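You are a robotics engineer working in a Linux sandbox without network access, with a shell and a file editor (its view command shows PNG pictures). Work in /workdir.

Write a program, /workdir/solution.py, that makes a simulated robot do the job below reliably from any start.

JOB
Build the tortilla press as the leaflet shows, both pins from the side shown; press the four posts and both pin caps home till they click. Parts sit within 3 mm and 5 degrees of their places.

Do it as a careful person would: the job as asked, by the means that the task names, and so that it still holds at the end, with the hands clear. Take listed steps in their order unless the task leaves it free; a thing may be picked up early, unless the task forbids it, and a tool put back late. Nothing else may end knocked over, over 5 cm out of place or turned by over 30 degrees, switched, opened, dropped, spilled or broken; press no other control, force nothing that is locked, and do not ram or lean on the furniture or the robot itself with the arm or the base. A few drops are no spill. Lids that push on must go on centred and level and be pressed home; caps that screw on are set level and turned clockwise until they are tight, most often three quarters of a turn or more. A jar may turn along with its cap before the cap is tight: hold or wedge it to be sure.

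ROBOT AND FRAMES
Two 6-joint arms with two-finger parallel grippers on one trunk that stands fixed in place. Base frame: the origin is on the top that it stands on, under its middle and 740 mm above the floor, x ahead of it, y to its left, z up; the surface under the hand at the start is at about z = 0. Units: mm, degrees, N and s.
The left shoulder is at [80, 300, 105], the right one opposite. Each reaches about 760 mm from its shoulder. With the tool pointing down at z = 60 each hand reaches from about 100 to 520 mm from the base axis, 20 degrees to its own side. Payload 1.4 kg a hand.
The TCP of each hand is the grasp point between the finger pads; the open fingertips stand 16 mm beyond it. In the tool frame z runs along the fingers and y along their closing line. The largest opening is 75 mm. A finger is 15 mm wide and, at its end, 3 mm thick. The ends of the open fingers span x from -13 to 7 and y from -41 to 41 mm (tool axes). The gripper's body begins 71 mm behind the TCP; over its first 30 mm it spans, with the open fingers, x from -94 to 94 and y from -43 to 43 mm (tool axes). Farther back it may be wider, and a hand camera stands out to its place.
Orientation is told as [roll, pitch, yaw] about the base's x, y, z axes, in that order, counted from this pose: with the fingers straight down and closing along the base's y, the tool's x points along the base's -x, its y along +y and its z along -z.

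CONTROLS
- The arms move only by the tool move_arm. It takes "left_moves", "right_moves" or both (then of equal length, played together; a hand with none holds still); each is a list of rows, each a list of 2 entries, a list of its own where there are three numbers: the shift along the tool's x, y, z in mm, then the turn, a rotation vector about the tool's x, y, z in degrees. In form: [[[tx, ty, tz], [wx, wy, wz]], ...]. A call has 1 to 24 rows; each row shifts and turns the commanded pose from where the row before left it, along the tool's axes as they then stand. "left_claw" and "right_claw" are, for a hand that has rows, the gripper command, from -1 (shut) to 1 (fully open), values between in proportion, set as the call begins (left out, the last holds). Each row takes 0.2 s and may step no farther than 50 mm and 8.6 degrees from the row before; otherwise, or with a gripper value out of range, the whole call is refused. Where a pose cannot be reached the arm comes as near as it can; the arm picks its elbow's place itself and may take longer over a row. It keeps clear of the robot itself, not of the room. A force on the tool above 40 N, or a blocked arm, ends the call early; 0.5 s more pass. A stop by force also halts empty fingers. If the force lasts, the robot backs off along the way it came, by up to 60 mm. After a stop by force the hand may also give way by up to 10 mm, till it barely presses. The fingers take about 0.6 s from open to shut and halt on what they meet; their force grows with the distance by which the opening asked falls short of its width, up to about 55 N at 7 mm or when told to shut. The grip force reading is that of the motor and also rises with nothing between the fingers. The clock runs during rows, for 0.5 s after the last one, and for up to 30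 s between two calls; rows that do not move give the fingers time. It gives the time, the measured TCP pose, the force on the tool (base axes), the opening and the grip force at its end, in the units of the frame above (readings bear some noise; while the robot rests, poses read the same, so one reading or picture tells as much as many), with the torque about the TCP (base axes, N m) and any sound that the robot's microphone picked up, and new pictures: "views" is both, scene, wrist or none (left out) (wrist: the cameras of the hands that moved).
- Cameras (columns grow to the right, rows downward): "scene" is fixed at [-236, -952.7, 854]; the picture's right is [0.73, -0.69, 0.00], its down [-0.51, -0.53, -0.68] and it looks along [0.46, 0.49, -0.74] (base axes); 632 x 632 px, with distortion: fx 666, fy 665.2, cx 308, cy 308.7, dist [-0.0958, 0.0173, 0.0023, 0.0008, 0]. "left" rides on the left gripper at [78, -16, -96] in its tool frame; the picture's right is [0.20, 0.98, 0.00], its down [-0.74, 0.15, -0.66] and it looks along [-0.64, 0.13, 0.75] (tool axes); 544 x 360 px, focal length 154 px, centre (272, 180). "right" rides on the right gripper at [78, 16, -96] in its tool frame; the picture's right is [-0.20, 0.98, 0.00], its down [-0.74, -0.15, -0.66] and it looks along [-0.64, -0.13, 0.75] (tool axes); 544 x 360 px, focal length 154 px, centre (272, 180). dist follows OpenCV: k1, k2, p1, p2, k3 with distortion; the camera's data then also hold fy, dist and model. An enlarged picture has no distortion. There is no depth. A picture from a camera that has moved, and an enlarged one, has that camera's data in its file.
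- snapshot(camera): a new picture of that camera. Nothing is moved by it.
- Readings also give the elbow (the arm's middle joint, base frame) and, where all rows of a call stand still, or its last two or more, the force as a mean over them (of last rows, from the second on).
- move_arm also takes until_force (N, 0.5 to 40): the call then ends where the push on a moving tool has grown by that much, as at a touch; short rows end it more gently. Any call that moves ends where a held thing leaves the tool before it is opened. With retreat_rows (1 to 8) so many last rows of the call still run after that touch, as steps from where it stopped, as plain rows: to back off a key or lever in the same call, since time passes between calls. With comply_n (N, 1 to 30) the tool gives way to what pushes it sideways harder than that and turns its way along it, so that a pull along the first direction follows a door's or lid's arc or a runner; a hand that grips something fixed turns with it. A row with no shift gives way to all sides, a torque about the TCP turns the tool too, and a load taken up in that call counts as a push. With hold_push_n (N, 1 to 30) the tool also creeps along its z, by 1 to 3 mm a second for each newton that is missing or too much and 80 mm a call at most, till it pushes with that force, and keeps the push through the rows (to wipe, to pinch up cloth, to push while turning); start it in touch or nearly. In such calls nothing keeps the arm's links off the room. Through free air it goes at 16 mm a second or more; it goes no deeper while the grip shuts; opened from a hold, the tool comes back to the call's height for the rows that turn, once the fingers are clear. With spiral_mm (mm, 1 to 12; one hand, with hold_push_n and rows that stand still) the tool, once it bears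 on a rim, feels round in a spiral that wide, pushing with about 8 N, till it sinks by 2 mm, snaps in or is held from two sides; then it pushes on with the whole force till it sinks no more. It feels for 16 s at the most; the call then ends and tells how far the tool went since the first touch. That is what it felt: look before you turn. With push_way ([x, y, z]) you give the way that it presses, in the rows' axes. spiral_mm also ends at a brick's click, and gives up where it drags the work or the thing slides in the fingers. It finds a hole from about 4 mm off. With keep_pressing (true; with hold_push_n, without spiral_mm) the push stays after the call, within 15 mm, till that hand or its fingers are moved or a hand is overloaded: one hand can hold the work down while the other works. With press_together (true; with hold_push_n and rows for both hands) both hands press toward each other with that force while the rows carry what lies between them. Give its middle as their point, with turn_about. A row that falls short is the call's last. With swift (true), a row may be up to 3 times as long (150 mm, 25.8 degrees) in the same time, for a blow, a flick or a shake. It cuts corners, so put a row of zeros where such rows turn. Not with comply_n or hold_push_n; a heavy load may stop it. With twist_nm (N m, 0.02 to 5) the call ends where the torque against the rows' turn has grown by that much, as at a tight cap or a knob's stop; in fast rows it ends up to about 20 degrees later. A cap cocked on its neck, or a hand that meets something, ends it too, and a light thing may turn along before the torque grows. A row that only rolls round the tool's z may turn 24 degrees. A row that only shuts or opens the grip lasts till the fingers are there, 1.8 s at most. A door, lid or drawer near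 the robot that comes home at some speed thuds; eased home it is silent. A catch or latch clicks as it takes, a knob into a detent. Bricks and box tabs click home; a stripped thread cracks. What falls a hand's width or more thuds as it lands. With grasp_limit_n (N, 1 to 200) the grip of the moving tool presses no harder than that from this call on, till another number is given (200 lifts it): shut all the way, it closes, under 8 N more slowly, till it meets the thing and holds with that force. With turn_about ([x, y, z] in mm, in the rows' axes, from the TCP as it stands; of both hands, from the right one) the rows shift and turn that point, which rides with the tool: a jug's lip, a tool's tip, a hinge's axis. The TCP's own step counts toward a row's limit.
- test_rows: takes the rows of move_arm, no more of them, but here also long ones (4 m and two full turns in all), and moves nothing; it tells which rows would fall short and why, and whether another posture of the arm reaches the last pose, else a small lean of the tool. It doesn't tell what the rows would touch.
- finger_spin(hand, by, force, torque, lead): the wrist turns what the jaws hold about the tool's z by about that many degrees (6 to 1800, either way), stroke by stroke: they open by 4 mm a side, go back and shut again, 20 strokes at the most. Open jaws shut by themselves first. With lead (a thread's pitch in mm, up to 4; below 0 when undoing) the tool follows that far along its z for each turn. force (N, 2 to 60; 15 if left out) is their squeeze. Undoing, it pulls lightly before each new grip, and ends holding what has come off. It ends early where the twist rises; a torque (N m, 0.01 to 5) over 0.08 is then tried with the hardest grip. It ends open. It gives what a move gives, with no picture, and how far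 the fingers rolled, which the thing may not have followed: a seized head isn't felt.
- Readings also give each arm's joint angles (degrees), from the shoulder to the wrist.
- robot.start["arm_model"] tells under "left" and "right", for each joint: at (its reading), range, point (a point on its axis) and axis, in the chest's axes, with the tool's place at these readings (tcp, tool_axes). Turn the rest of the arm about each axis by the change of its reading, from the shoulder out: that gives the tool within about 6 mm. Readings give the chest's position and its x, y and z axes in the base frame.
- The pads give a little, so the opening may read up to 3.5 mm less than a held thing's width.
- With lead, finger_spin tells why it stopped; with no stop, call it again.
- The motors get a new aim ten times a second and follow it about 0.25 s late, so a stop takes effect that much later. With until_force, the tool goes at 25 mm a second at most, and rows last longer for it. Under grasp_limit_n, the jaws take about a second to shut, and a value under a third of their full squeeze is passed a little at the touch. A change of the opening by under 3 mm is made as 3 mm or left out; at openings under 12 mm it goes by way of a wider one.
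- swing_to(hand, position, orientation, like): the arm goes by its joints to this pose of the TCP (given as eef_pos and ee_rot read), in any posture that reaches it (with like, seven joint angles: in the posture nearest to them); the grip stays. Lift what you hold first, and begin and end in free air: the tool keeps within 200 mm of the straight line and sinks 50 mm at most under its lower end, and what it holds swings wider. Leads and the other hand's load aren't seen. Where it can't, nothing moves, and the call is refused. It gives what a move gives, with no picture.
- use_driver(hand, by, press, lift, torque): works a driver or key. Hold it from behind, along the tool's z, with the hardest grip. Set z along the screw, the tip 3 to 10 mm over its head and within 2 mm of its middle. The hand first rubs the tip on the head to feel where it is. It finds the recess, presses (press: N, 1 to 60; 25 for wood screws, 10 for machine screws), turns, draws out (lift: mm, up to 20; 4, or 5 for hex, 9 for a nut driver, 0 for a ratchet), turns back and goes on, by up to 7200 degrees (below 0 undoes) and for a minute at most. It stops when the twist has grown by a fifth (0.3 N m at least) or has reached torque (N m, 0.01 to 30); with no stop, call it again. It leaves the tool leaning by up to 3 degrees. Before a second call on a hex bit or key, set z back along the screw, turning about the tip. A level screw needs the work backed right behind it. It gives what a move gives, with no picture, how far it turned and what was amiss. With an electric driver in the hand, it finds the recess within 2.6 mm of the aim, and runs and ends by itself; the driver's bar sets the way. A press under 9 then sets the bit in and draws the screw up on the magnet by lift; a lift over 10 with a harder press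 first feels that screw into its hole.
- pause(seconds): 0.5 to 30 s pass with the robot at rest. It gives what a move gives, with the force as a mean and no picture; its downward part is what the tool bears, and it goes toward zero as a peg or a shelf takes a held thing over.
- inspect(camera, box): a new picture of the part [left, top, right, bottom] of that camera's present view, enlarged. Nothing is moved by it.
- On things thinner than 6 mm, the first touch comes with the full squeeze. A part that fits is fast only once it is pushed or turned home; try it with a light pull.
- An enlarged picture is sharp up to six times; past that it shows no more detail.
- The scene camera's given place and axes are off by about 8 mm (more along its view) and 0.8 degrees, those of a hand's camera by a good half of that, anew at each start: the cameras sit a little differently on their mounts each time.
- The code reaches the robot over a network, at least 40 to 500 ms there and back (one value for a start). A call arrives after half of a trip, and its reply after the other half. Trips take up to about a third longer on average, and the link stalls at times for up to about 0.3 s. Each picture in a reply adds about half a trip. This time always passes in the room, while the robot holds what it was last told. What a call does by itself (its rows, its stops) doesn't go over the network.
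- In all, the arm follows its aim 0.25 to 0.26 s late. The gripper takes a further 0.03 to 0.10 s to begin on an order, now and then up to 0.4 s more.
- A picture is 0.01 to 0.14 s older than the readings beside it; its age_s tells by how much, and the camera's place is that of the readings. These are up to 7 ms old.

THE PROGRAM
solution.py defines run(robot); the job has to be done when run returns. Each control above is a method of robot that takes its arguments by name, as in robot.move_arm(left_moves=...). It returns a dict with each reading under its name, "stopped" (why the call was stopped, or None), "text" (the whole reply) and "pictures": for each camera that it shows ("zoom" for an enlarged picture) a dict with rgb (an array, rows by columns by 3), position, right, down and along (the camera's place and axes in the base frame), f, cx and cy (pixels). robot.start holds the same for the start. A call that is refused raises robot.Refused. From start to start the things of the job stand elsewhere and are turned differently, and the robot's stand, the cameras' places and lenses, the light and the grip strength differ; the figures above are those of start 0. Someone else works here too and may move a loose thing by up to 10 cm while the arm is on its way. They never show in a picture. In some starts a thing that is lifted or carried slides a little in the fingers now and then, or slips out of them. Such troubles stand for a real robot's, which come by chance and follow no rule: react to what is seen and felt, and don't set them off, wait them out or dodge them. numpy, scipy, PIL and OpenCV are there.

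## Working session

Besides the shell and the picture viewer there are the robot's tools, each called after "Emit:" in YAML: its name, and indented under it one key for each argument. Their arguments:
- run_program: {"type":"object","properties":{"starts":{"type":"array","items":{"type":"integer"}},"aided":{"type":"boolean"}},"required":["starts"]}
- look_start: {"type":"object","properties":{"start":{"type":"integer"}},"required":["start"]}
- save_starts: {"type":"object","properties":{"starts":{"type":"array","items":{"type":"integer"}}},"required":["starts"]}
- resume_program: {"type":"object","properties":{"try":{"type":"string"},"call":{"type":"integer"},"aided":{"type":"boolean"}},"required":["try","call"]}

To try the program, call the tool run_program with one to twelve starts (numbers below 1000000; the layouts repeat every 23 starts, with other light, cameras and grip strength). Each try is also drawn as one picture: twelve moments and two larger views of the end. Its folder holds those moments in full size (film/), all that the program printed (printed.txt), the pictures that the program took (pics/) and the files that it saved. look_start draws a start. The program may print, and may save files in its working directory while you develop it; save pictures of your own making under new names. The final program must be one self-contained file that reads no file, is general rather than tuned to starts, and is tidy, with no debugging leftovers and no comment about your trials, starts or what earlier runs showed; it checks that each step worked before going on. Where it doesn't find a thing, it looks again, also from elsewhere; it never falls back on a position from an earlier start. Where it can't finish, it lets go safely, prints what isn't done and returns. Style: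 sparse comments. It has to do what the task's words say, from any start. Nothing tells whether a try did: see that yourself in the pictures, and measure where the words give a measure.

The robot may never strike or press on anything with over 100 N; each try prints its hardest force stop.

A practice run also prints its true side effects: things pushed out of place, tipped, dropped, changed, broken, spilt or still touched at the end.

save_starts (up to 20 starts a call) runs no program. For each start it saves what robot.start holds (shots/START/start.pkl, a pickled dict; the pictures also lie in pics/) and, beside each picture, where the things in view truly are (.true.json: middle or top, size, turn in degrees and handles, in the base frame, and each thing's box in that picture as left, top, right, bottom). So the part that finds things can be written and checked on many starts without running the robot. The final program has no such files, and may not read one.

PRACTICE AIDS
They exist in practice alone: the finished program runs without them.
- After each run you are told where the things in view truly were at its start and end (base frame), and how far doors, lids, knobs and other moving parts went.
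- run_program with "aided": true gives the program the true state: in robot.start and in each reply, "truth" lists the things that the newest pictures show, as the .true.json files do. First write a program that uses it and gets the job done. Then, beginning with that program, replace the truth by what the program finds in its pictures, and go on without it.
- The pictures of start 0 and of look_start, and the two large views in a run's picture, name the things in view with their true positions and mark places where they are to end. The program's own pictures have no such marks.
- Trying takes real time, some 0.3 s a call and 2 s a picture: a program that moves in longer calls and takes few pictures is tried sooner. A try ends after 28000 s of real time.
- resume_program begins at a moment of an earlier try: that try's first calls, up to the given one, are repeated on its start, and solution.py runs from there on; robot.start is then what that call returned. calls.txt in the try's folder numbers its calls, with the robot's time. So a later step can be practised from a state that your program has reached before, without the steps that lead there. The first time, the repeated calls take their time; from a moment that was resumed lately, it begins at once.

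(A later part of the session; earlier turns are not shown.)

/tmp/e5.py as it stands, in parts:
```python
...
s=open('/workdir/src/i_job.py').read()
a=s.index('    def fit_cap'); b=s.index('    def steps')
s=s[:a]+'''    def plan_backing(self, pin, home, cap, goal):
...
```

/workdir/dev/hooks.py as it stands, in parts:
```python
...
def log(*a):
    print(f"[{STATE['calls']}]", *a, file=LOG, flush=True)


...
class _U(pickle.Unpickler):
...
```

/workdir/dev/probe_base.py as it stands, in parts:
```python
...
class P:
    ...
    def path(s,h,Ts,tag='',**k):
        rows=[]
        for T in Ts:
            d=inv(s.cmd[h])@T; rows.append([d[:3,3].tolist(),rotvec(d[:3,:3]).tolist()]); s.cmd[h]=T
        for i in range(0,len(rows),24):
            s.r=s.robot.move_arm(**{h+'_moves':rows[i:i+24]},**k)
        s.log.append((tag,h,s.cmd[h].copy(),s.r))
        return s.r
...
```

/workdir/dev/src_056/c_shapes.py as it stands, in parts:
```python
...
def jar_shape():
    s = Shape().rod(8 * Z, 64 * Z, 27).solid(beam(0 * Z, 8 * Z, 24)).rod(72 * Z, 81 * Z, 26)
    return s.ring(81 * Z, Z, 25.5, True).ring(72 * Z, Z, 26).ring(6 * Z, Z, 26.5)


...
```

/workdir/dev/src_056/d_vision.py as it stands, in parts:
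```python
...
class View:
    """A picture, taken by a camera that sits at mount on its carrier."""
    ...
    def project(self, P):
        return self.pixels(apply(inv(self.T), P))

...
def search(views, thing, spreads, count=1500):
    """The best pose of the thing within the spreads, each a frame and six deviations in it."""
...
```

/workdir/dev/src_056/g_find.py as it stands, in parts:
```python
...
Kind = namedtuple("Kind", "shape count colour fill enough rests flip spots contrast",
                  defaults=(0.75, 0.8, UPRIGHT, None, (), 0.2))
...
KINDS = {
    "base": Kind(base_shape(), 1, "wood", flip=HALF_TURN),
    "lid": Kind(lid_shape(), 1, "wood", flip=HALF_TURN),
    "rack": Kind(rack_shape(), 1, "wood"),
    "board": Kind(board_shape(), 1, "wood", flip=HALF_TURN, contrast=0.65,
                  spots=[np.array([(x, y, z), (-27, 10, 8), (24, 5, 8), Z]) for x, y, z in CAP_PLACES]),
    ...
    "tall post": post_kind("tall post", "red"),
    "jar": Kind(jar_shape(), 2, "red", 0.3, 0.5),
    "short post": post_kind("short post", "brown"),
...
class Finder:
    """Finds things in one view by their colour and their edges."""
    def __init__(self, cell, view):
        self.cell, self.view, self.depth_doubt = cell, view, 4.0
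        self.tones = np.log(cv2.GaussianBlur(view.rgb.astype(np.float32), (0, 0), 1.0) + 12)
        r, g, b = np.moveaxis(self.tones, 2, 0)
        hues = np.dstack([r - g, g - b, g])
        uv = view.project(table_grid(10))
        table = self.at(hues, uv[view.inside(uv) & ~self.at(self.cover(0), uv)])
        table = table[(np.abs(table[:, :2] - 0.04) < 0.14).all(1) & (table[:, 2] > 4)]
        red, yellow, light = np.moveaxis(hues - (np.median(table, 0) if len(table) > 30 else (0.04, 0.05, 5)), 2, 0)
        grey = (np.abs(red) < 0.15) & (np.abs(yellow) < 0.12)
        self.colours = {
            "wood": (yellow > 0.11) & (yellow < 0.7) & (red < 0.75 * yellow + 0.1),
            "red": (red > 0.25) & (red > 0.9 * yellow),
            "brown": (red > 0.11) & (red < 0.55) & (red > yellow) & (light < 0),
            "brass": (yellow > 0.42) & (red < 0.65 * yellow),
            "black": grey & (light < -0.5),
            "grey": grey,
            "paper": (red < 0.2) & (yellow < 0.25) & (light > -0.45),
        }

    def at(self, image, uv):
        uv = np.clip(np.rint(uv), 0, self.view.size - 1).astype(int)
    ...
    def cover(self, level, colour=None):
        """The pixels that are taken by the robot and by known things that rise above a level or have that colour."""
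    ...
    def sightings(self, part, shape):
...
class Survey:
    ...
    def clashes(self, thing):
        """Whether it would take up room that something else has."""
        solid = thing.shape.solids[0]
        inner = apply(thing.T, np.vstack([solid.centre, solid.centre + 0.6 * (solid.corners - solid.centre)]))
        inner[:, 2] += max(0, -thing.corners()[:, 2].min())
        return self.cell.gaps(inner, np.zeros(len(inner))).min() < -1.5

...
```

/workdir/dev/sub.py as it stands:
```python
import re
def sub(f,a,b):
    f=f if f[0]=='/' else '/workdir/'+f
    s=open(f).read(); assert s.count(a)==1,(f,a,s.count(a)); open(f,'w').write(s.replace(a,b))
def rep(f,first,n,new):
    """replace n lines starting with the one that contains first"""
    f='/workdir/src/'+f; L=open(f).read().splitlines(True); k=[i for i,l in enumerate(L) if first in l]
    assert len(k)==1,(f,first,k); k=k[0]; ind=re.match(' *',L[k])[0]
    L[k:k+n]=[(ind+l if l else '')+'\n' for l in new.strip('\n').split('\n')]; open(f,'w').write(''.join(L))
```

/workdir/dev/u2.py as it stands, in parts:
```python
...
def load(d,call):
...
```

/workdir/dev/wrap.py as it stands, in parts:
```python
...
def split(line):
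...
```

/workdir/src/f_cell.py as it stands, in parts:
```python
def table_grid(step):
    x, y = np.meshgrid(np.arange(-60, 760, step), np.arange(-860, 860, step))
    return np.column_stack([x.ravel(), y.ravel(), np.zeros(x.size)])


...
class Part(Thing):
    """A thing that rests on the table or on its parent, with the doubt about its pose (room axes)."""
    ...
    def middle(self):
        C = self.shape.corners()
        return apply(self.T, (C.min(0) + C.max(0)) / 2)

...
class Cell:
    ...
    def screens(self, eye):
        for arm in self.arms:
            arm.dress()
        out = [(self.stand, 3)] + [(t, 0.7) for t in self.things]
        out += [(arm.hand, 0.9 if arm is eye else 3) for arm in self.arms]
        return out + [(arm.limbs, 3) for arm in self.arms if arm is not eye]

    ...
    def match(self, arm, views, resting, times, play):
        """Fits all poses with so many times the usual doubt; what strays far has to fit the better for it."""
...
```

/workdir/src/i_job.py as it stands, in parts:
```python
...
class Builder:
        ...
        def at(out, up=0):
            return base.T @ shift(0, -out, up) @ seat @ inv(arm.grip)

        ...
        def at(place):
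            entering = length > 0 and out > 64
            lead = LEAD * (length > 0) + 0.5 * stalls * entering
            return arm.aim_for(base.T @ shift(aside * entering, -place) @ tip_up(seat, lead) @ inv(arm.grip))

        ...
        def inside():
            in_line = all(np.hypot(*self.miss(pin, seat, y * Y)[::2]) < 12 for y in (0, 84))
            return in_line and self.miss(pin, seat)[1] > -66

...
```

```bash
cd /workdir; cat > dev/q11.py <<'P'
import re,glob,json,sys,numpy as np,collections
def truth(l):
    out=[]
    for f in glob.glob(f'shots/{l}/pics/*.true.json'):
        for t in json.load(open(f))['things']:
            if ('jar' in t['name'] or 'crate' in t['name']) and not any(np.linalg.norm(np.subtract(t['centre'],c))<5 for _,c in out): out.append((t['name'].split()[-1],t['centre']))
    return out
rows=[]
for f in sorted(glob.glob('runs/0[3-9]*_start*/log.txt')):
    if f[5:8] not in sys.argv[1:]: continue
    st=int(re.search(r'start(\d+)',f)[1]); tr=truth(st%23); L=open(f).read().splitlines()
    known=[]; pend=[]; first=True
    for l in L:
        m=re.match(r'\[(\d+)\]   sight (jar|crate) ([\d.]+) ([\d.]+) (\d) \[\s*(\S+)\s+(\S+)',l)
        if m: pend.append((m[2],float(m[3]),float(m[4]),np.array([float(m[6]),float(m[7])])))
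        if 'examined' in l:
            big=int(re.search(r'\((\d+),',l)[1])>1200 and int(re.search(r', (\d+)\)',l)[1])>1200
            for n,sc,se,p in pend:
                d=min([np.linalg.norm(p-c[:2]) for k,c in tr if k==n] or [999])
                rows.append((n,sc,se,d,big,st,p))
            pend=[]
            for n,x,y in re.findall(r"\('(jar|crate)', (-?\d+), (-?\d+)\)",l): known.append((n,np.array([int(x),int(y)])))
        if 'checkpoint fit_post' in l and first:
            first=False
            miss=[(k,c[:2]) for k,c in tr if not any(n==k and np.linalg.norm(p-c[:2])<25 for n,p in known)]
            false=[(n,p) for n,p in known if not any(n==k and np.linalg.norm(p-c[:2])<25 for k,c in tr)]
            print(st,st%23,'true',len(tr),'missed',miss,'unmatched',false)
print()
for n,sc,se,d,big,st,p in sorted(rows,key=lambda r:-r[1]):
    if n=='jar' and sc>0.5 and (se<=0.55 or d>25): print(n,sc,se,round(d),'scene' if big else 'hand',st,p)
P
python3 dev/q11.py 039 050 056
```

```text
115 0 true 3 missed [('crate', [297.0, 215.0]), ('jar', [270.0, 45.0]), ('jar', [160.0, 45.0])] unmatched []
116 1 true 2 missed [] unmatched []
118 3 true 2 missed [] unmatched [('crate', array([349, 678]))]
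120 5 true 3 missed [] unmatched []
121 6 true 3 missed [] unmatched []
124 9 true 3 missed [('crate', [347.0, 565.0])] unmatched []
127 12 true 3 missed [('jar', [210.0, 95.0])] unmatched []
129 14 true 2 missed [] unmatched [('crate', array([351, 559]))]
130 15 true 3 missed [('crate', [347.0, 465.0])] unmatched []
132 17 true 2 missed [] unmatched []
136 21 true 2 missed [('jar', [210.0, 495.0])] unmatched [('crate', array([340, 675]))]
137 22 true 2 missed [] unmatched [('crate', array([354, 607]))]
178 17 true 2 missed [] unmatched []
179 18 true 3 missed [] unmatched []
180 19 true 3 missed [('jar', [210.0, 395.0]), ('crate', [347.0, 565.0])] unmatched []
181 20 true 2 missed [] unmatched [('jar', array([215, 286]))]
182 21 true 2 missed [('jar', [210.0, 495.0])] unmatched [('crate', array([348, 671]))]
183 22 true 2 missed [] unmatched [('crate', array([348, 627]))]
184 0 true 3 missed [('jar', [160.0, 45.0])] unmatched []
185 1 true 2 missed [] unmatched [('crate', array([333, 573]))]
186 2 true 3 missed [('crate', [347.0, 365.0])] unmatched []
187 3 true 2 missed [] unmatched [('crate', array([361, 682]))]
188 4 true 2 missed [] unmatched [('crate', array([352, 673]))]
189 5 true 3 missed [] unmatched []
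190 6 true 3 missed [('jar', [210.0, 95.0])] unmatched []
191 7 true 2 missed [] unmatched []
192 8 true 3 missed [] unmatched []
193 9 true 3 missed [] unmatched []
194 10 true 2 missed [] unmatched [('jar', array([213, 502]))]
195 11 true 2 missed [] unmatched [('crate', array([351, 660]))]
196 12 true 3 missed [('jar', [210.0, 95.0])] unmatched []
197 13 true 2 missed [] unmatched [('crate', array([341, 664]))]
198 14 true 2 missed [] unmatched [('crate', array([348, 563]))]
199 15 true 3 missed [('jar', [320.0, 295.0]), ('jar', [210.0, 295.0]), ('crate', [347.0, 465.0])] unmatched []
200 16 true 2 missed [('jar', [210.0, 495.0])] unmatched []
201 17 true 2 missed [] unmatched []

jar 0.95 0.27 9 hand 182 [205. 503.]
jar 0.9 1.0 105 scene 181 [215. 286.]
jar 0.85 0.49 7 scene 191 [314. 442.]
jar 0.84 0.54 10 scene 120 [206. 504.]
jar 0.84 0.5 6 hand 199 [318. 289.]
jar 0.84 0.44 6 hand 200 [206. 490.]
jar 0.83 0.98 107 scene 194 [213. 502.]
jar 0.82 0.34 11 hand 118 [207. 506.]
jar 0.81 0.51 11 scene 190 [309.  94.]
jar 0.79 0.49 11 scene 118 [212. 506.]
jar 0.78 0.52 12 hand 185 [314. 405.]
jar 0.72 0.47 7 hand 190 [203.  95.]
jar 0.63 0.17 397 hand 190 [715. 136.]
```

```bash
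cd /workdir; grep "survey\|examined\|sight jar\|sight crate" runs/056_start199/log.txt | cut -c1-220 | head -40; ls runs/056_start199/obs | grep "^v"; python3 - <<'P'
import cv2,numpy as np
ims=[cv2.imread(f'/workdir/runs/056_start199/obs/{n}.png') for n in ('v0042','v0050')]
print([i.shape for i in ims])
W=max(i.shape[1] for i in ims)
cv2.imwrite('/workdir/dev/o.jpg',np.vstack([np.pad(i,((0,0),(0,W-i.shape[1]),(0,0))) for i in ims]))
P
```

```text
[19]   sight jar 0.37 0.83 1 [203. 462.  40.]
[19] examined (1804, 1805) 313s [('base', 342, -138), ('lid', 241, 92), ('rack', 257, -302), ('board', 255, -452), ('leaflet', 583, -170), ('tall post', 348, -304), ('tall post', 439, -282), ('short post', 144, -78), ('s
[22] survey ['crate', 'lever', 'jar', 'jar'] [ 342. -138.   13.] left
[25] examined (517, 544) 6s []
[30] survey ['crate', 'lever', 'jar', 'jar'] [ 341. -136.   13.] right
[34] examined (470, 544) 6s []
[39] survey ['crate', 'lever', 'jar', 'jar'] [280. 160.   0.] right
[42]   sight jar 0.84 0.50 1 [318. 289.  41.]
[42] examined (552, 544) 8s [('lever', 426, 141)]
[47] survey ['crate', 'jar', 'jar'] [318. 289.  41.] left
[50] examined (451, 544) 7s []
[55] survey ['crate', 'jar', 'jar'] [ 140. -500.    0.] right
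[59]   sight crate 0.87 0.47 1 [ 284. -642.   22.]
[59]   sight crate 0.87 0.47 1 [ 284. -642.   22.]
[59]   sight crate 0.87 0.47 1 [ 284. -642.   22.]
[59]   sight crate 0.87 0.47 1 [ 284. -642.   22.]
[59] examined (454, 545) 3s []
[64] survey ['crate', 'jar', 'jar'] [ 284. -642.   22.] right
[68]   sight crate 0.82 0.37 1 [ 360. -733.   20.]
[68]   sight crate 0.73 0.55 1 [ 209. -735.   18.]
[68]   sight crate 0.73 0.54 1 [ 208. -735.   19.]
[68]   sight crate 0.69 0.60 1 [ 307. -734.   21.]
[68]   sight crate 0.82 0.37 1 [ 360. -733.   20.]
[68]   sight crate 0.73 0.55 1 [ 209. -735.   18.]
[68]   sight crate 0.73 0.54 1 [ 208. -735.   19.]
[68]   sight crate 0.69 0.60 1 [ 307. -734.   21.]
[68] examined (561, 544) 5s []
[73] survey ['crate', 'jar', 'jar'] [ 209. -735.   18.] right
[76]   sight crate 0.78 0.35 1 [ 261. -740.   20.]
[76]   sight crate 0.78 0.35 1 [ 261. -740.   20.]
[76]   sight crate 0.67 0.70 1 [ 102. -742.   25.]
[76]   sight crate 0.66 0.71 1 [ 102. -742.   24.]
[76]   sight crate 0.78 0.35 1 [ 261. -740.   20.]
[76]   sight crate 0.78 0.35 1 [ 261. -740.   20.]
[76]   sight crate 0.67 0.70 1 [ 102. -742.   25.]
[76]   sight crate 0.66 0.71 1 [ 102. -742.   24.]
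[76] examined (546, 544) 4s []
[81] survey ['crate', 'jar', 'jar'] [ 360. -733.   20.] right
[84]   sight crate 0.74 0.30 1 [ 262. -743.   21.]
[84]   sight crate 0.73 0.30 1 [ 262. -743.   21.]
v0019.pkl
v0019.png
v0025.pkl
v0025.png
v0034.pkl
v0034.png
v0042.pkl
v0042.png
v0050.pkl
v0050.png
v0059.pkl
v0059.png
v0068.pkl
v0068.png
v0076.pkl
v0076.png
v0084.pkl
v0084.png
v0092.pkl
v0092.png
v0100.pkl
v0100.png
v0108.pkl
v0108.png
v0116.pkl
v0116.png
[(552, 544, 3), (451, 544, 3)]
```

View /workdir/dev/o.jpg

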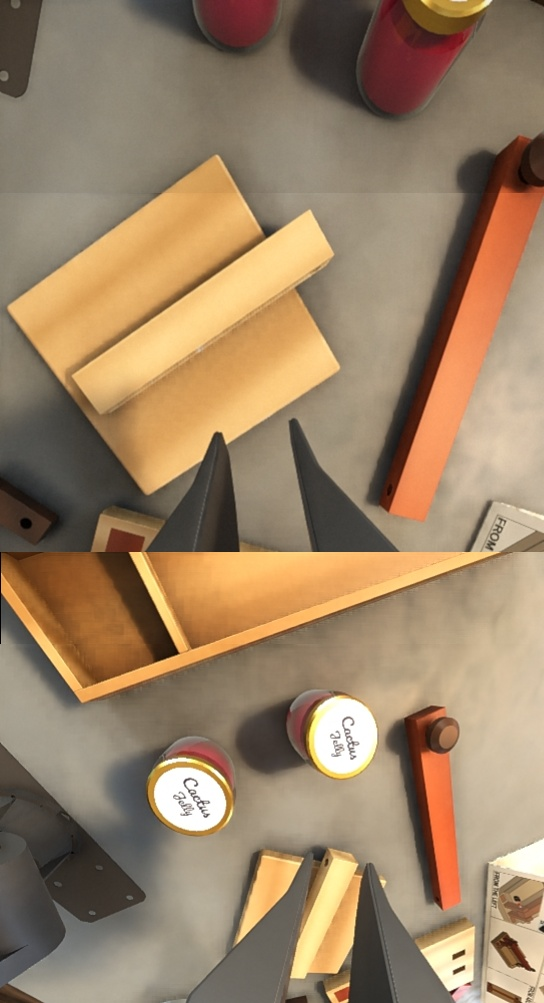

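```bash
cd /workdir; cat dev/off.py; cat dev/rv.py; ls runs/05[06]_start*/obs/v*.pkl | wc -l; sed -n 1,75p src/d_vision.py
```

```text
import sys,glob,json,os
os.makedirs('/tmp/off',exist_ok=True); os.chdir('/tmp/off')
exec(compile(''.join(open(f).read() for f in sorted(glob.glob('/workdir/src/*.py')))+open('/workdir/dev/hooks.py').read(),'all','exec'))
class R: start={}; Refused=Exception
exec(open('/workdir/dev/rp.py').read())
def survey_view(run,call):
    d=sorted(glob.glob('/workdir/runs/'+run+'*'))[-1]
    S,carrier,mount,p=_U(open(f'{d}/obs/v{call:04d}.pkl','rb')).load()
    p['rgb']=cv2.imread(f'{d}/obs/v{call:04d}.png')[:,:,::-1].copy()
    eye=next((a for a in S.cell.arms if a.hand is carrier),None)
    return S,View(p,carrier,mount,S.cell.screens(eye))
220


class Thing:
    def __init__(self, name="", shape=None, T=None):
        self.name, self.shape, self.T, self.covariance = name, shape, T, None


class View:
    """A picture, taken by a camera that sits at mount on its carrier."""
    BINS, GAMMA = 12, 1.8
    TONES = np.float32([[0.33, 1.4, 0], [0.34, -1.4, 1.4], [0.33, 0, -1.4]])

    def __init__(self, picture, carrier, mount, screens=()):
        self.rgb, self.f = picture["rgb"], picture["f"]
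        self.centre = np.array([picture["cx"], picture["cy"]]) - 0.5
        self.size = np.array(self.rgb.shape[1::-1])
        self.carrier, self.mount, self.screens = carrier, mount, list(screens)
        light = cv2.GaussianBlur((self.rgb.astype(np.float32) + 25) ** self.GAMMA, (0, 0), 0.8)
        self.slopes = [cv2.Scharr(light, cv2.CV_32F, *d, scale=1 / 32 / self.GAMMA) for d in ((1, 0), (0, 1))]
        self.light = light
        contrast = np.linalg.norm(self.slopes[0][::3, ::3] / light[::3, ::3] @ self.TONES, axis=2)
        self.grain = max(0.006, 2.2 * float(np.median(contrast)))
        self.distances = self.foreground = None

    @property
    def T(self):
        return self.carrier.T @ self.mount

    def pixels(self, C):
        return self.f * C[..., :2] / np.maximum(C[..., 2:], 1.0) + self.centre

    def project(self, P):
        return self.pixels(apply(inv(self.T), P))

    def inside(self, uv, border=2):
        return ((uv >= border) & (uv <= self.size - 1 - border)).all(-1)

    def hidden(self, P, screens):
        out, eye = np.zeros(len(P), bool), self.T[:3, 3]
        for thing, margin in screens:
            back = inv(thing.T)
            e, Q = apply(back, eye), apply(back, P)
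            rays = (Q - e) / np.linalg.norm(Q - e, axis=1, keepdims=True)
            for solid in thing.shape.solids:
                c = solid.centre - e
                near = ~out & (c @ c - np.maximum(rays @ c, 0) ** 2 < (solid.radius + 2 * abs(margin)) ** 2)
                if near.any() and solid.distance(e) > margin + 12:
                    out[near] = solid.hides(e, Q[near], margin)
        return out

    def shows(self, P, but=None):
        return self.inside(self.project(P)) & ~self.hidden(P, [(t, m) for t, m in self.screens if t is not but])

    def samples(self, thing, spacing=4.0, in_full=False):
        """Points, directions and weights of the thing's edges that show, or would if nothing cut them off."""
        rel = inv(self.T) @ thing.T
        P, D, W = thing.shape.outline(inv(rel)[:3, 3])
        C = apply(rel, P)
        uv = self.pixels(C)
        step = np.linalg.norm(self.pixels(apply(rel, P + Shape.STEP * D)) - uv, axis=1)
        step = np.where((self.inside(uv, 3) | in_full) & (C[:, 2] > 20), step, 0)
        keep = np.flatnonzero(np.diff(np.cumsum(step) // spacing, prepend=0))
        screens = [(t, m) for t, m in self.screens if t is not thing and not in_full] + [(thing, -0.1)]
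        keep = keep[~self.hidden(apply(thing.T, P[keep]), screens)]
        return P[keep], D[keep], W[keep]

    def without(self, backdrop):
        """A copy that lacks the edges which an earlier view from about the same place has too."""
        scale = self.f / backdrop.f
        warp = np.column_stack([scale * np.eye(2), self.centre - scale * backdrop.centre])
        rgb = cv2.warpAffine(np.ascontiguousarray(backdrop.rgb), warp, self.rgb.shape[1::-1], None, cv2.INTER_CUBIC,
                             cv2.BORDER_REPLICATE)
        now, was = (np.dstack([g / view.light for g in view.slopes])
                    for view in (self, View(dict(rgb=rgb, f=1, cx=0, cy=0), None, None)))
```

```bash
cd /workdir; cat dev/rp.py | head -20; cat > dev/j1.py <<'P'
exec(open('/workdir/dev/off.py').read())
import re
def truth(l):
    out=[]
    for f in glob.glob(f'/workdir/shots/{l}/pics/*.true.json'):
        for t in json.load(open(f))['things']:
            if 'jar' in t['name']: out.append(np.array(t['centre']))
    c=out[0]; return [c, c+(110,0,0), c-(110,0,0)]
for f in sorted(glob.glob('/workdir/runs/05[06]_start*/obs/v*.pkl'))[int(sys.argv[1])::2]:
    d=os.path.dirname(f); st=int(re.search(r'start(\d+)',f)[1])
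    png=cv2.imread(f[:-3]+'png')
    if png.shape[0]>1200: continue
    S,carrier,mount,p=_U(open(f,'rb')).load()
    p['rgb']=png[:,:,::-1].copy()
    eye=next((a for a in S.cell.arms if a.hand is carrier),None)
    S.cell.things=[t for t in S.cell.things if t.name!='jar']
    view=View(p,carrier,mount,S.cell.screens(eye))
    F=Finder(S.cell,view); tr=truth(st%23)
    r,g,b=np.moveaxis(F.tones,2,0); red=F.colours['red']
    hues=np.dstack([r-g,g-b,g]); uv=view.project(table_grid(10))
    table=F.at(hues,uv[view.inside(uv)&~F.at(F.cover(0),uv)]); table=table[(np.abs(table[:,:2]-0.04)<0.14).all(1)&(table[:,2]>4)]
    ref=np.median(table,0) if len(table)>30 else (0.04,0.05,5)
    out=[]
    for mask in (red, red|F.colours['paper']&(g-ref[2]>0.25)):
        F.colours['red']=mask; t=time.time()
        ss=[s for s in F.sightings(Part('jar',KINDS['jar'].shape),KINDS['jar'].shape) if s.seen>0.15 and s.score>0.4 and not S.clashes(s.thing)]
        out.append([f'{s.score:.2f}/{s.seen:.2f}'+('T' if min(np.linalg.norm(s.thing.middle()[:2]-c[:2]) for c in tr)<25 else f'@{s.thing.middle()[:2].round()}') for s in ss])
    if out[0] or out[1]: print(st,f[-8:-4],f'ref {ref[2]:.2f}',*out,flush=True)
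P
(timeout 550 python3 dev/j1.py 0 > /tmp/j0.txt 2>&1 &  timeout 550 python3 dev/j1.py 1 > /tmp/j1.txt 2>&1; wait); sort /tmp/j0.txt /tmp/j1.txt | cut -c1-260
```

```text
exec(open('/workdir/dev/off.py').read())
def replay(run,call):
    """state just before an observe, and the last two zoom pictures"""
    d=sorted(glob.glob('/workdir/runs/'+run+'*'))[-1]
    state=_U(open(f'{d}/obs/{call:04d}.pkl','rb')).load(); metas=pickle.load(open(f'{d}/obs/{call:04d}.pics','rb'))
    J=[(f,json.load(open(f))) for f in glob.glob(d+'/pics/*_zoom.json')]; out=[]
    for m in metas:
        c=[f for f,j in J if np.allclose([j['f'],j['cx'],j['cy'],*j['position'],j['age_s']],[m['f'],m['cx'],m['cy'],*m['position'],m['age_s']],atol=1e-3)]
        out.append(dict(m,rgb=cv2.imread(c[0][:-4]+'png')[:,:,::-1].copy()))
    return state,out
def sheet(ims,cols=3,W=544):
    H=max(int(i.shape[0]*W/i.shape[1]) for i in ims); o=np.zeros((H*-(-len(ims)//cols),W*min(cols,len(ims)),3),np.uint8)
    for k,im in enumerate(ims):
        im=cv2.resize(im,(W,int(im.shape[0]*W/im.shape[1])),interpolation=cv2.INTER_AREA); o[k//cols*H:k//cols*H+im.shape[0],k%cols*W:k%cols*W+W]=im
    cv2.imwrite('/workdir/dev/o.jpg',o[:,:,::-1],[1,90])
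178 0055 ref 4.86 ['0.83/0.39T'] ['0.83/0.39T']
179 0060 ref 5.06 ['0.96/0.22T', '0.88/0.82T'] ['0.96/0.22T', '0.88/0.82T']
179 0100 ref 5.08 [] ['0.83/1.00T', '0.64/0.19T']
180 0014 ref 4.89 ['0.79/1.00T'] ['0.90/0.48T', '0.79/1.00T']
180 0399 ref 4.89 ['0.77/1.00T'] ['0.88/0.47T', '0.77/1.00T']
181 0021 ref 4.96 ['0.82/0.27@[330. 320.]', '0.62/0.33T'] ['0.82/0.27@[330. 320.]', '0.62/0.33T']
181 0056 ref 5.37 ['0.81/0.89T', '0.61/0.25@[708. 425.]', '0.47/0.35T'] ['0.81/0.89T', '0.61/0.25@[708. 425.]', '0.47/0.35T']
181 0066 ref 5.19 ['0.84/1.00T'] ['0.78/1.00T']
181 0165 ref 5.20 ['0.41/0.20@[ 719. -501.]'] []
181 0181 ref 5.18 ['0.43/0.34@[ 685. -520.]'] ['0.43/0.34@[ 685. -520.]']
181 0213 ref 5.19 ['0.91/0.21T', '0.88/0.82T'] ['0.92/0.21T', '0.88/0.82T']
181 0245 ref 5.32 ['0.41/0.33@[714. 487.]'] ['0.41/0.33@[714. 487.]']
182 0051 ref 4.99 ['0.95/0.27T'] ['0.95/0.27T']
182 0059 ref 4.97 ['0.91/0.52T'] ['0.91/0.52T', '0.79/1.00T']
184 0044 ref 4.81 [] ['0.96/0.88T', '0.82/0.44T']
185 0050 ref 5.10 ['0.76/0.91T'] ['0.82/0.94T', '0.81/1.00T']
185 0058 ref 5.17 ['0.78/0.52T'] ['0.78/0.45T']
185 0541 ref 5.20 ['0.75/1.00T', '0.73/0.77T'] ['0.79/0.79T', '0.75/1.00T']
186 0014 ref 5.22 ['0.86/1.00T', '0.84/0.83T'] ['0.86/1.00T', '0.84/0.83T']
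186 0030 ref 4.96 ['0.97/0.23T'] ['0.97/0.23T']
190 0058 ref 5.37 ['0.63/0.17@[715. 136.]'] ['0.63/0.17@[715. 136.]']
190 0090 ref 5.19 ['0.72/0.47T'] ['0.72/0.47T']
190 0099 ref 5.18 ['0.76/1.00T'] ['0.86/1.00T', '0.80/1.00T']
191 0045 ref 4.99 ['0.73/1.00T', '0.41/0.15@[736. 170.]'] ['0.89/1.00T', '0.80/1.00T', '0.41/0.15@[736. 170.]']
192 0062 ref 5.06 ['0.82/0.27T'] ['0.82/0.27T']
198 0035 ref 5.00 ['0.41/0.20@[ 217. -261.]'] ['0.41/0.20@[ 217. -261.]']
198 0052 ref 5.15 ['0.77/0.23T', '0.53/0.21@[754. 264.]'] ['0.77/0.23T', '0.53/0.21@[754. 264.]']
199 0042 ref 4.98 ['0.84/0.50T'] ['0.84/0.50T']
199 0050 ref 5.16 [] ['0.89/1.00T', '0.78/1.00T']
200 0014 ref 5.04 ['0.84/0.89T', '0.42/0.26@[743. 696.]'] ['0.84/0.89T', '0.42/0.26@[743. 696.]']
200 0520 ref 5.05 ['0.84/0.90T', '0.40/0.68@[ 730. -213.]'] ['0.84/0.90T', '0.40/0.68@[ 730. -213.]']
201 0014 ref 4.89 ['0.84/1.00T', '0.84/1.00T'] ['0.84/1.00T', '0.84/1.00T']
201 0021 ref 5.18 ['0.79/1.00T', '0.79/1.00T'] ['0.79/1.00T', '0.79/1.00T']
201 0030 ref 5.25 ['0.83/1.00T', '0.81/1.00T'] ['0.83/1.00T', '0.81/1.00T']
201 0039 ref 5.20 ['0.68/1.00T'] ['0.68/1.00T']
201 0047 ref 5.31 ['0.69/0.27@[741. 662.]', '0.60/0.50@[742. 636.]', '0.49/1.00@[740. 519.]', '0.42/1.00@[736. 231.]'] ['0.69/0.27@[741. 662.]', '0.60/0.50@[742. 636.]', '0.49/1.00@[740. 519.]', '0.42/1.00@[736. 231.]']
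201 0048 ref 5.20 ['0.57/1.00@[743. 637.]', '0.44/1.00@[737. 553.]'] ['0.57/1.00@[743. 637.]', '0.44/1.00@[737. 553.]']
201 0066 ref 5.19 ['0.80/1.00T', '0.41/1.00@[568. 171.]'] ['0.80/1.00T', '0.41/1.00@[568. 171.]']
201 0086 ref 4.90 ['0.43/0.33@[ 726. -254.]'] ['0.51/0.29@[ 757. -163.]', '0.51/0.44@[ 643. -151.]']
201 0087 ref 5.04 ['0.84/0.59T', '0.43/0.96@[736. 500.]', '0.40/1.00@[713. 676.]'] ['0.84/0.59T', '0.43/0.96@[736. 500.]', '0.40/1.00@[713. 676.]']
201 0097 ref 5.13 ['0.76/1.00T', '0.44/1.00@[736. 565.]'] ['0.76/1.00T', '0.44/1.00@[736. 565.]']
201 0106 ref 5.17 ['0.47/1.00@[ 735. -192.]'] ['0.47/1.00@[ 735. -192.]']
201 0107 ref 5.12 ['0.53/1.00@[ 736. -192.]', '0.43/1.00@[ 739. -263.]'] ['0.53/1.00@[ 736. -192.]', '0.43/1.00@[ 739. -263.]']
201 0115 ref 4.99 ['0.78/0.19T'] ['0.78/0.19T']
201 0116 ref 4.99 ['0.88/0.68T', '0.85/1.00T', '0.47/0.52@[703. 548.]', '0.43/1.00@[700. 484.]', '0.41/0.18@[719. 642.]'] ['0.88/0.68T', '0.85/1.00T', '0.47/0.52@[703. 548.]', '0.41/0.18@[719. 642.]']
201 0126 ref 4.70 ['0.81/0.21@[545. -87.]'] ['0.45/0.16@[531. -53.]', '0.44/1.00@[ 521. -799.]']
201 0135 ref 5.06 ['0.83/1.00T', '0.79/0.89T', '0.48/0.79@[340. 472.]'] ['0.83/1.00T', '0.79/0.89T', '0.48/0.79@[340. 472.]']
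```

```bash
cd /workdir; sed -e 's/if png.shape\[0\]>1200: continue/if png.shape[0]<=1200 or int(f[-8:-4])<25: continue/' dev/j1.py > dev/j2.py; cat > dev/j3.py <<'P'
exec(open('/workdir/dev/j1.py').read().replace("if png.shape[0]>1200: continue","if png.shape[0]<=1200 or int(f[-8:-4])>25: continue").replace("    S.cell.things=[t for t in S.cell.things if t.name!='jar']\n","""    nxt=[g for g in sorted(glob.glob(d+'/obs/v*.pkl')) if g>f]
    if not nxt: continue
    S=_U(open(nxt[0],'rb')).load()[0]; carrier=S.cell.scene
    S.cell.things=[t for t in S.cell.things if t.name!='jar']
    for a,b in zip(S.cell.arms,_U(open(f,'rb')).load()[0].cell.arms): a.q,a.hand.T=b.q,b.hand.T
"""))
P
(timeout 560 python3 dev/j3.py 0 > /tmp/j0.txt 2>&1 &  timeout 560 python3 dev/j3.py 1 > /tmp/j1.txt 2>&1; wait); sort /tmp/j0.txt /tmp/j1.txt | cut -c1-260
```

```text
(no output)
```

```bash
cd /workdir; ls runs/056_start19[0-2]/obs/v00[0-2]*; python3 -c "
import cv2,glob
for f in sorted(glob.glob('runs/056_start19[0-2]/obs/v00[0-2]*.png')): print(f,cv2.imread(f).shape)"; timeout 100 python3 dev/j3.py 0 | head
```

```text
runs/056_start190/obs/v0019.pkl
runs/056_start190/obs/v0019.png
runs/056_start190/obs/v0025.pkl
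runs/056_start190/obs/v0025.png
runs/056_start191/obs/v0022.pkl
runs/056_start191/obs/v0022.png
runs/056_start191/obs/v0028.pkl
runs/056_start191/obs/v0028.png
runs/056_start192/obs/v0019.pkl
runs/056_start192/obs/v0019.png
runs/056_start192/obs/v0025.pkl
runs/056_start192/obs/v0025.png
runs/056_start190/obs/v0019.png (1797, 1798, 3)
runs/056_start190/obs/v0025.png (621, 544, 3)
runs/056_start191/obs/v0022.png (1805, 2183, 3)
runs/056_start191/obs/v0028.png (554, 544, 3)
runs/056_start192/obs/v0019.png (1794, 1805, 3)
runs/056_start192/obs/v0025.png (514, 544, 3)
```

```bash
cd /workdir; python3 - <<'P'
s=open('/workdir/dev/j1.py').read().replace("if png.shape[0]>1200: continue","if png.shape[0]<=1200 or int(f[-8:-4])>25: continue").replace("    S.cell.things=[t for t in S.cell.things if t.name!='jar']\n","""    nxt=[g for g in sorted(glob.glob(d+'/obs/v*.pkl')) if g>f]
    if not nxt: continue
    S0=S; S=_U(open(nxt[0],'rb')).load()[0]; carrier=S.cell.scene
    S.cell.things=[t for t in S.cell.things if t.name!='jar']
    for a,b in zip(S.cell.arms,S0.cell.arms): a.q,a.hand.T=b.q,b.hand.T
""").replace("if out[0] or out[1]: print","print")
open('/workdir/dev/j3.py','w').write(s)
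P
(timeout 560 python3 dev/j3.py 0 > /tmp/j0.txt 2>&1 &  timeout 560 python3 dev/j3.py 1 > /tmp/j1.txt 2>&1; wait); sort /tmp/j0.txt /tmp/j1.txt | cut -c1-260
```

```text
(no output)
```

```bash
cd /workdir; sed -n 9,22p dev/j3.py; time python3 dev/j3.py 0; echo rc $?; free -m
```

```text
for f in sorted(glob.glob('/workdir/runs/05[06]_start*/obs/v*.pkl'))[int(sys.argv[1])::2]:
    d=os.path.dirname(f); st=int(re.search(r'start(\d+)',f)[1])
    png=cv2.imread(f[:-3]+'png')
    if png.shape[0]<=1200 or int(f[-8:-4])>25: continue
    S,carrier,mount,p=_U(open(f,'rb')).load()
    p['rgb']=png[:,:,::-1].copy()
    eye=next((a for a in S.cell.arms if a.hand is carrier),None)
    nxt=[g for g in sorted(glob.glob(d+'/obs/v*.pkl')) if g>f]
    if not nxt: continue
    S0=S; S=_U(open(nxt[0],'rb')).load()[0]; carrier=S.cell.scene
    S.cell.things=[t for t in S.cell.things if t.name!='jar']
    for a,b in zip(S.cell.arms,S0.cell.arms): a.q,a.hand.T=b.q,b.hand.T
    view=View(p,carrier,mount,S.cell.screens(eye))
    F=Finder(S.cell,view); tr=truth(st%23)
rc 0
               total        used        free      shared  buff/cache   available
Mem:            3984         458        2948          13         874        3526
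Swap:              0           0           0
real	0m1.979s
user	0m2.094s
sys	0m0.083s
```

```bash
cd /workdir; sed -i "s#d+'/obs/v\*.pkl'#d+'/v*.pkl'#" dev/j3.py; (timeout 560 python3 dev/j3.py 0 > /tmp/j0.txt 2>&1 &  timeout 560 python3 dev/j3.py 1 > /tmp/j1.txt 2>&1; wait); sort /tmp/j0.txt /tmp/j1.txt | cut -c1-260
```

```text
178 0019 ref 4.80 ['0.85/1.00T', '0.53/1.00T'] ['0.85/1.00T', '0.83/1.00T']
179 0019 ref 5.10 ['0.86/0.57T', '0.72/1.00T'] ['0.86/0.57T', '0.72/1.00T']
181 0016 ref 5.01 ['0.90/1.00T', '0.90/1.00T'] ['0.90/1.00T', '0.62/1.00T']
182 0019 ref 5.05 ['0.86/1.00T'] ['0.86/1.00T', '0.84/1.00T']
183 0019 ref 5.05 ['0.85/1.00T', '0.78/1.00T'] ['0.79/1.00T', '0.78/1.00T']
184 0019 ref 4.99 ['0.88/0.66T'] ['0.88/0.66T']
185 0019 ref 4.98 ['0.46/1.00@[181. 409.]'] ['0.86/1.00T', '0.46/1.00@[181. 409.]']
187 0019 ref 5.16 ['0.86/1.00T', '0.79/1.00T'] ['0.86/1.00T', '0.79/1.00T']
188 0019 ref 4.99 ['0.84/1.00T', '0.81/1.00T'] ['0.84/1.00T', '0.81/1.00T']
189 0019 ref 5.15 ['0.80/0.84T', '0.80/1.00T', '0.41/0.40@[ 576. -433.]'] ['0.80/0.84T', '0.80/1.00T', '0.41/0.40@[ 576. -433.]']
190 0019 ref 5.25 ['0.81/0.51T'] ['0.81/0.51T']
191 0022 ref 5.06 ['0.85/0.49T', '0.70/0.17@[ 710. -472.]'] ['0.85/0.49T']
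192 0019 ref 5.09 ['0.86/1.00T', '0.83/1.00T'] ['0.86/1.00T', '0.83/1.00T']
193 0019 ref 5.10 ['0.87/1.00T', '0.86/1.00T'] ['0.88/1.00T', '0.87/1.00T']
194 0019 ref 5.24 ['0.86/1.00T', '0.81/0.93T'] ['0.86/1.00T', '0.81/0.93T']
195 0019 ref 5.07 ['0.79/1.00T', '0.72/1.00T'] ['0.79/1.00T', '0.72/1.00T']
196 0019 ref 5.02 ['0.76/1.00T'] ['0.76/1.00T']
197 0019 ref 5.28 ['0.82/1.00T', '0.78/1.00T'] ['0.82/1.00T', '0.78/1.00T']
198 0019 ref 4.94 ['0.88/1.00T', '0.87/1.00T'] ['0.88/1.00T', '0.87/1.00T']
199 0019 ref 5.13 [] []
```

```bash
cd /workdir; python3 - <<'P'
exec(open('/workdir/dev/sub.py').read())
f='src/g_find.py'
sub(f,'''"jar": Kind(jar_shape(), 2, "red", 0.3, 0.5),''','''"jar": Kind(jar_shape(), 2, "red or white", 0.3, 0.61),''')
sub(f,'''            "paper": (red < 0.2) & (yellow < 0.25) & (light > -0.45),
        }
''','''            "paper": (red < 0.2) & (yellow < 0.25) & (light > -0.45),
        }
        self.colours["red or white"] = self.colours["red"] | self.colours["paper"] & (light > 0.25)
''')
P
python3 dev/mk.py; sh dev/b.sh full
```

```text
unused: []
2556 lines; {100: 222, 120: 0, 130: 0, 140: 0, 150: 0}
```

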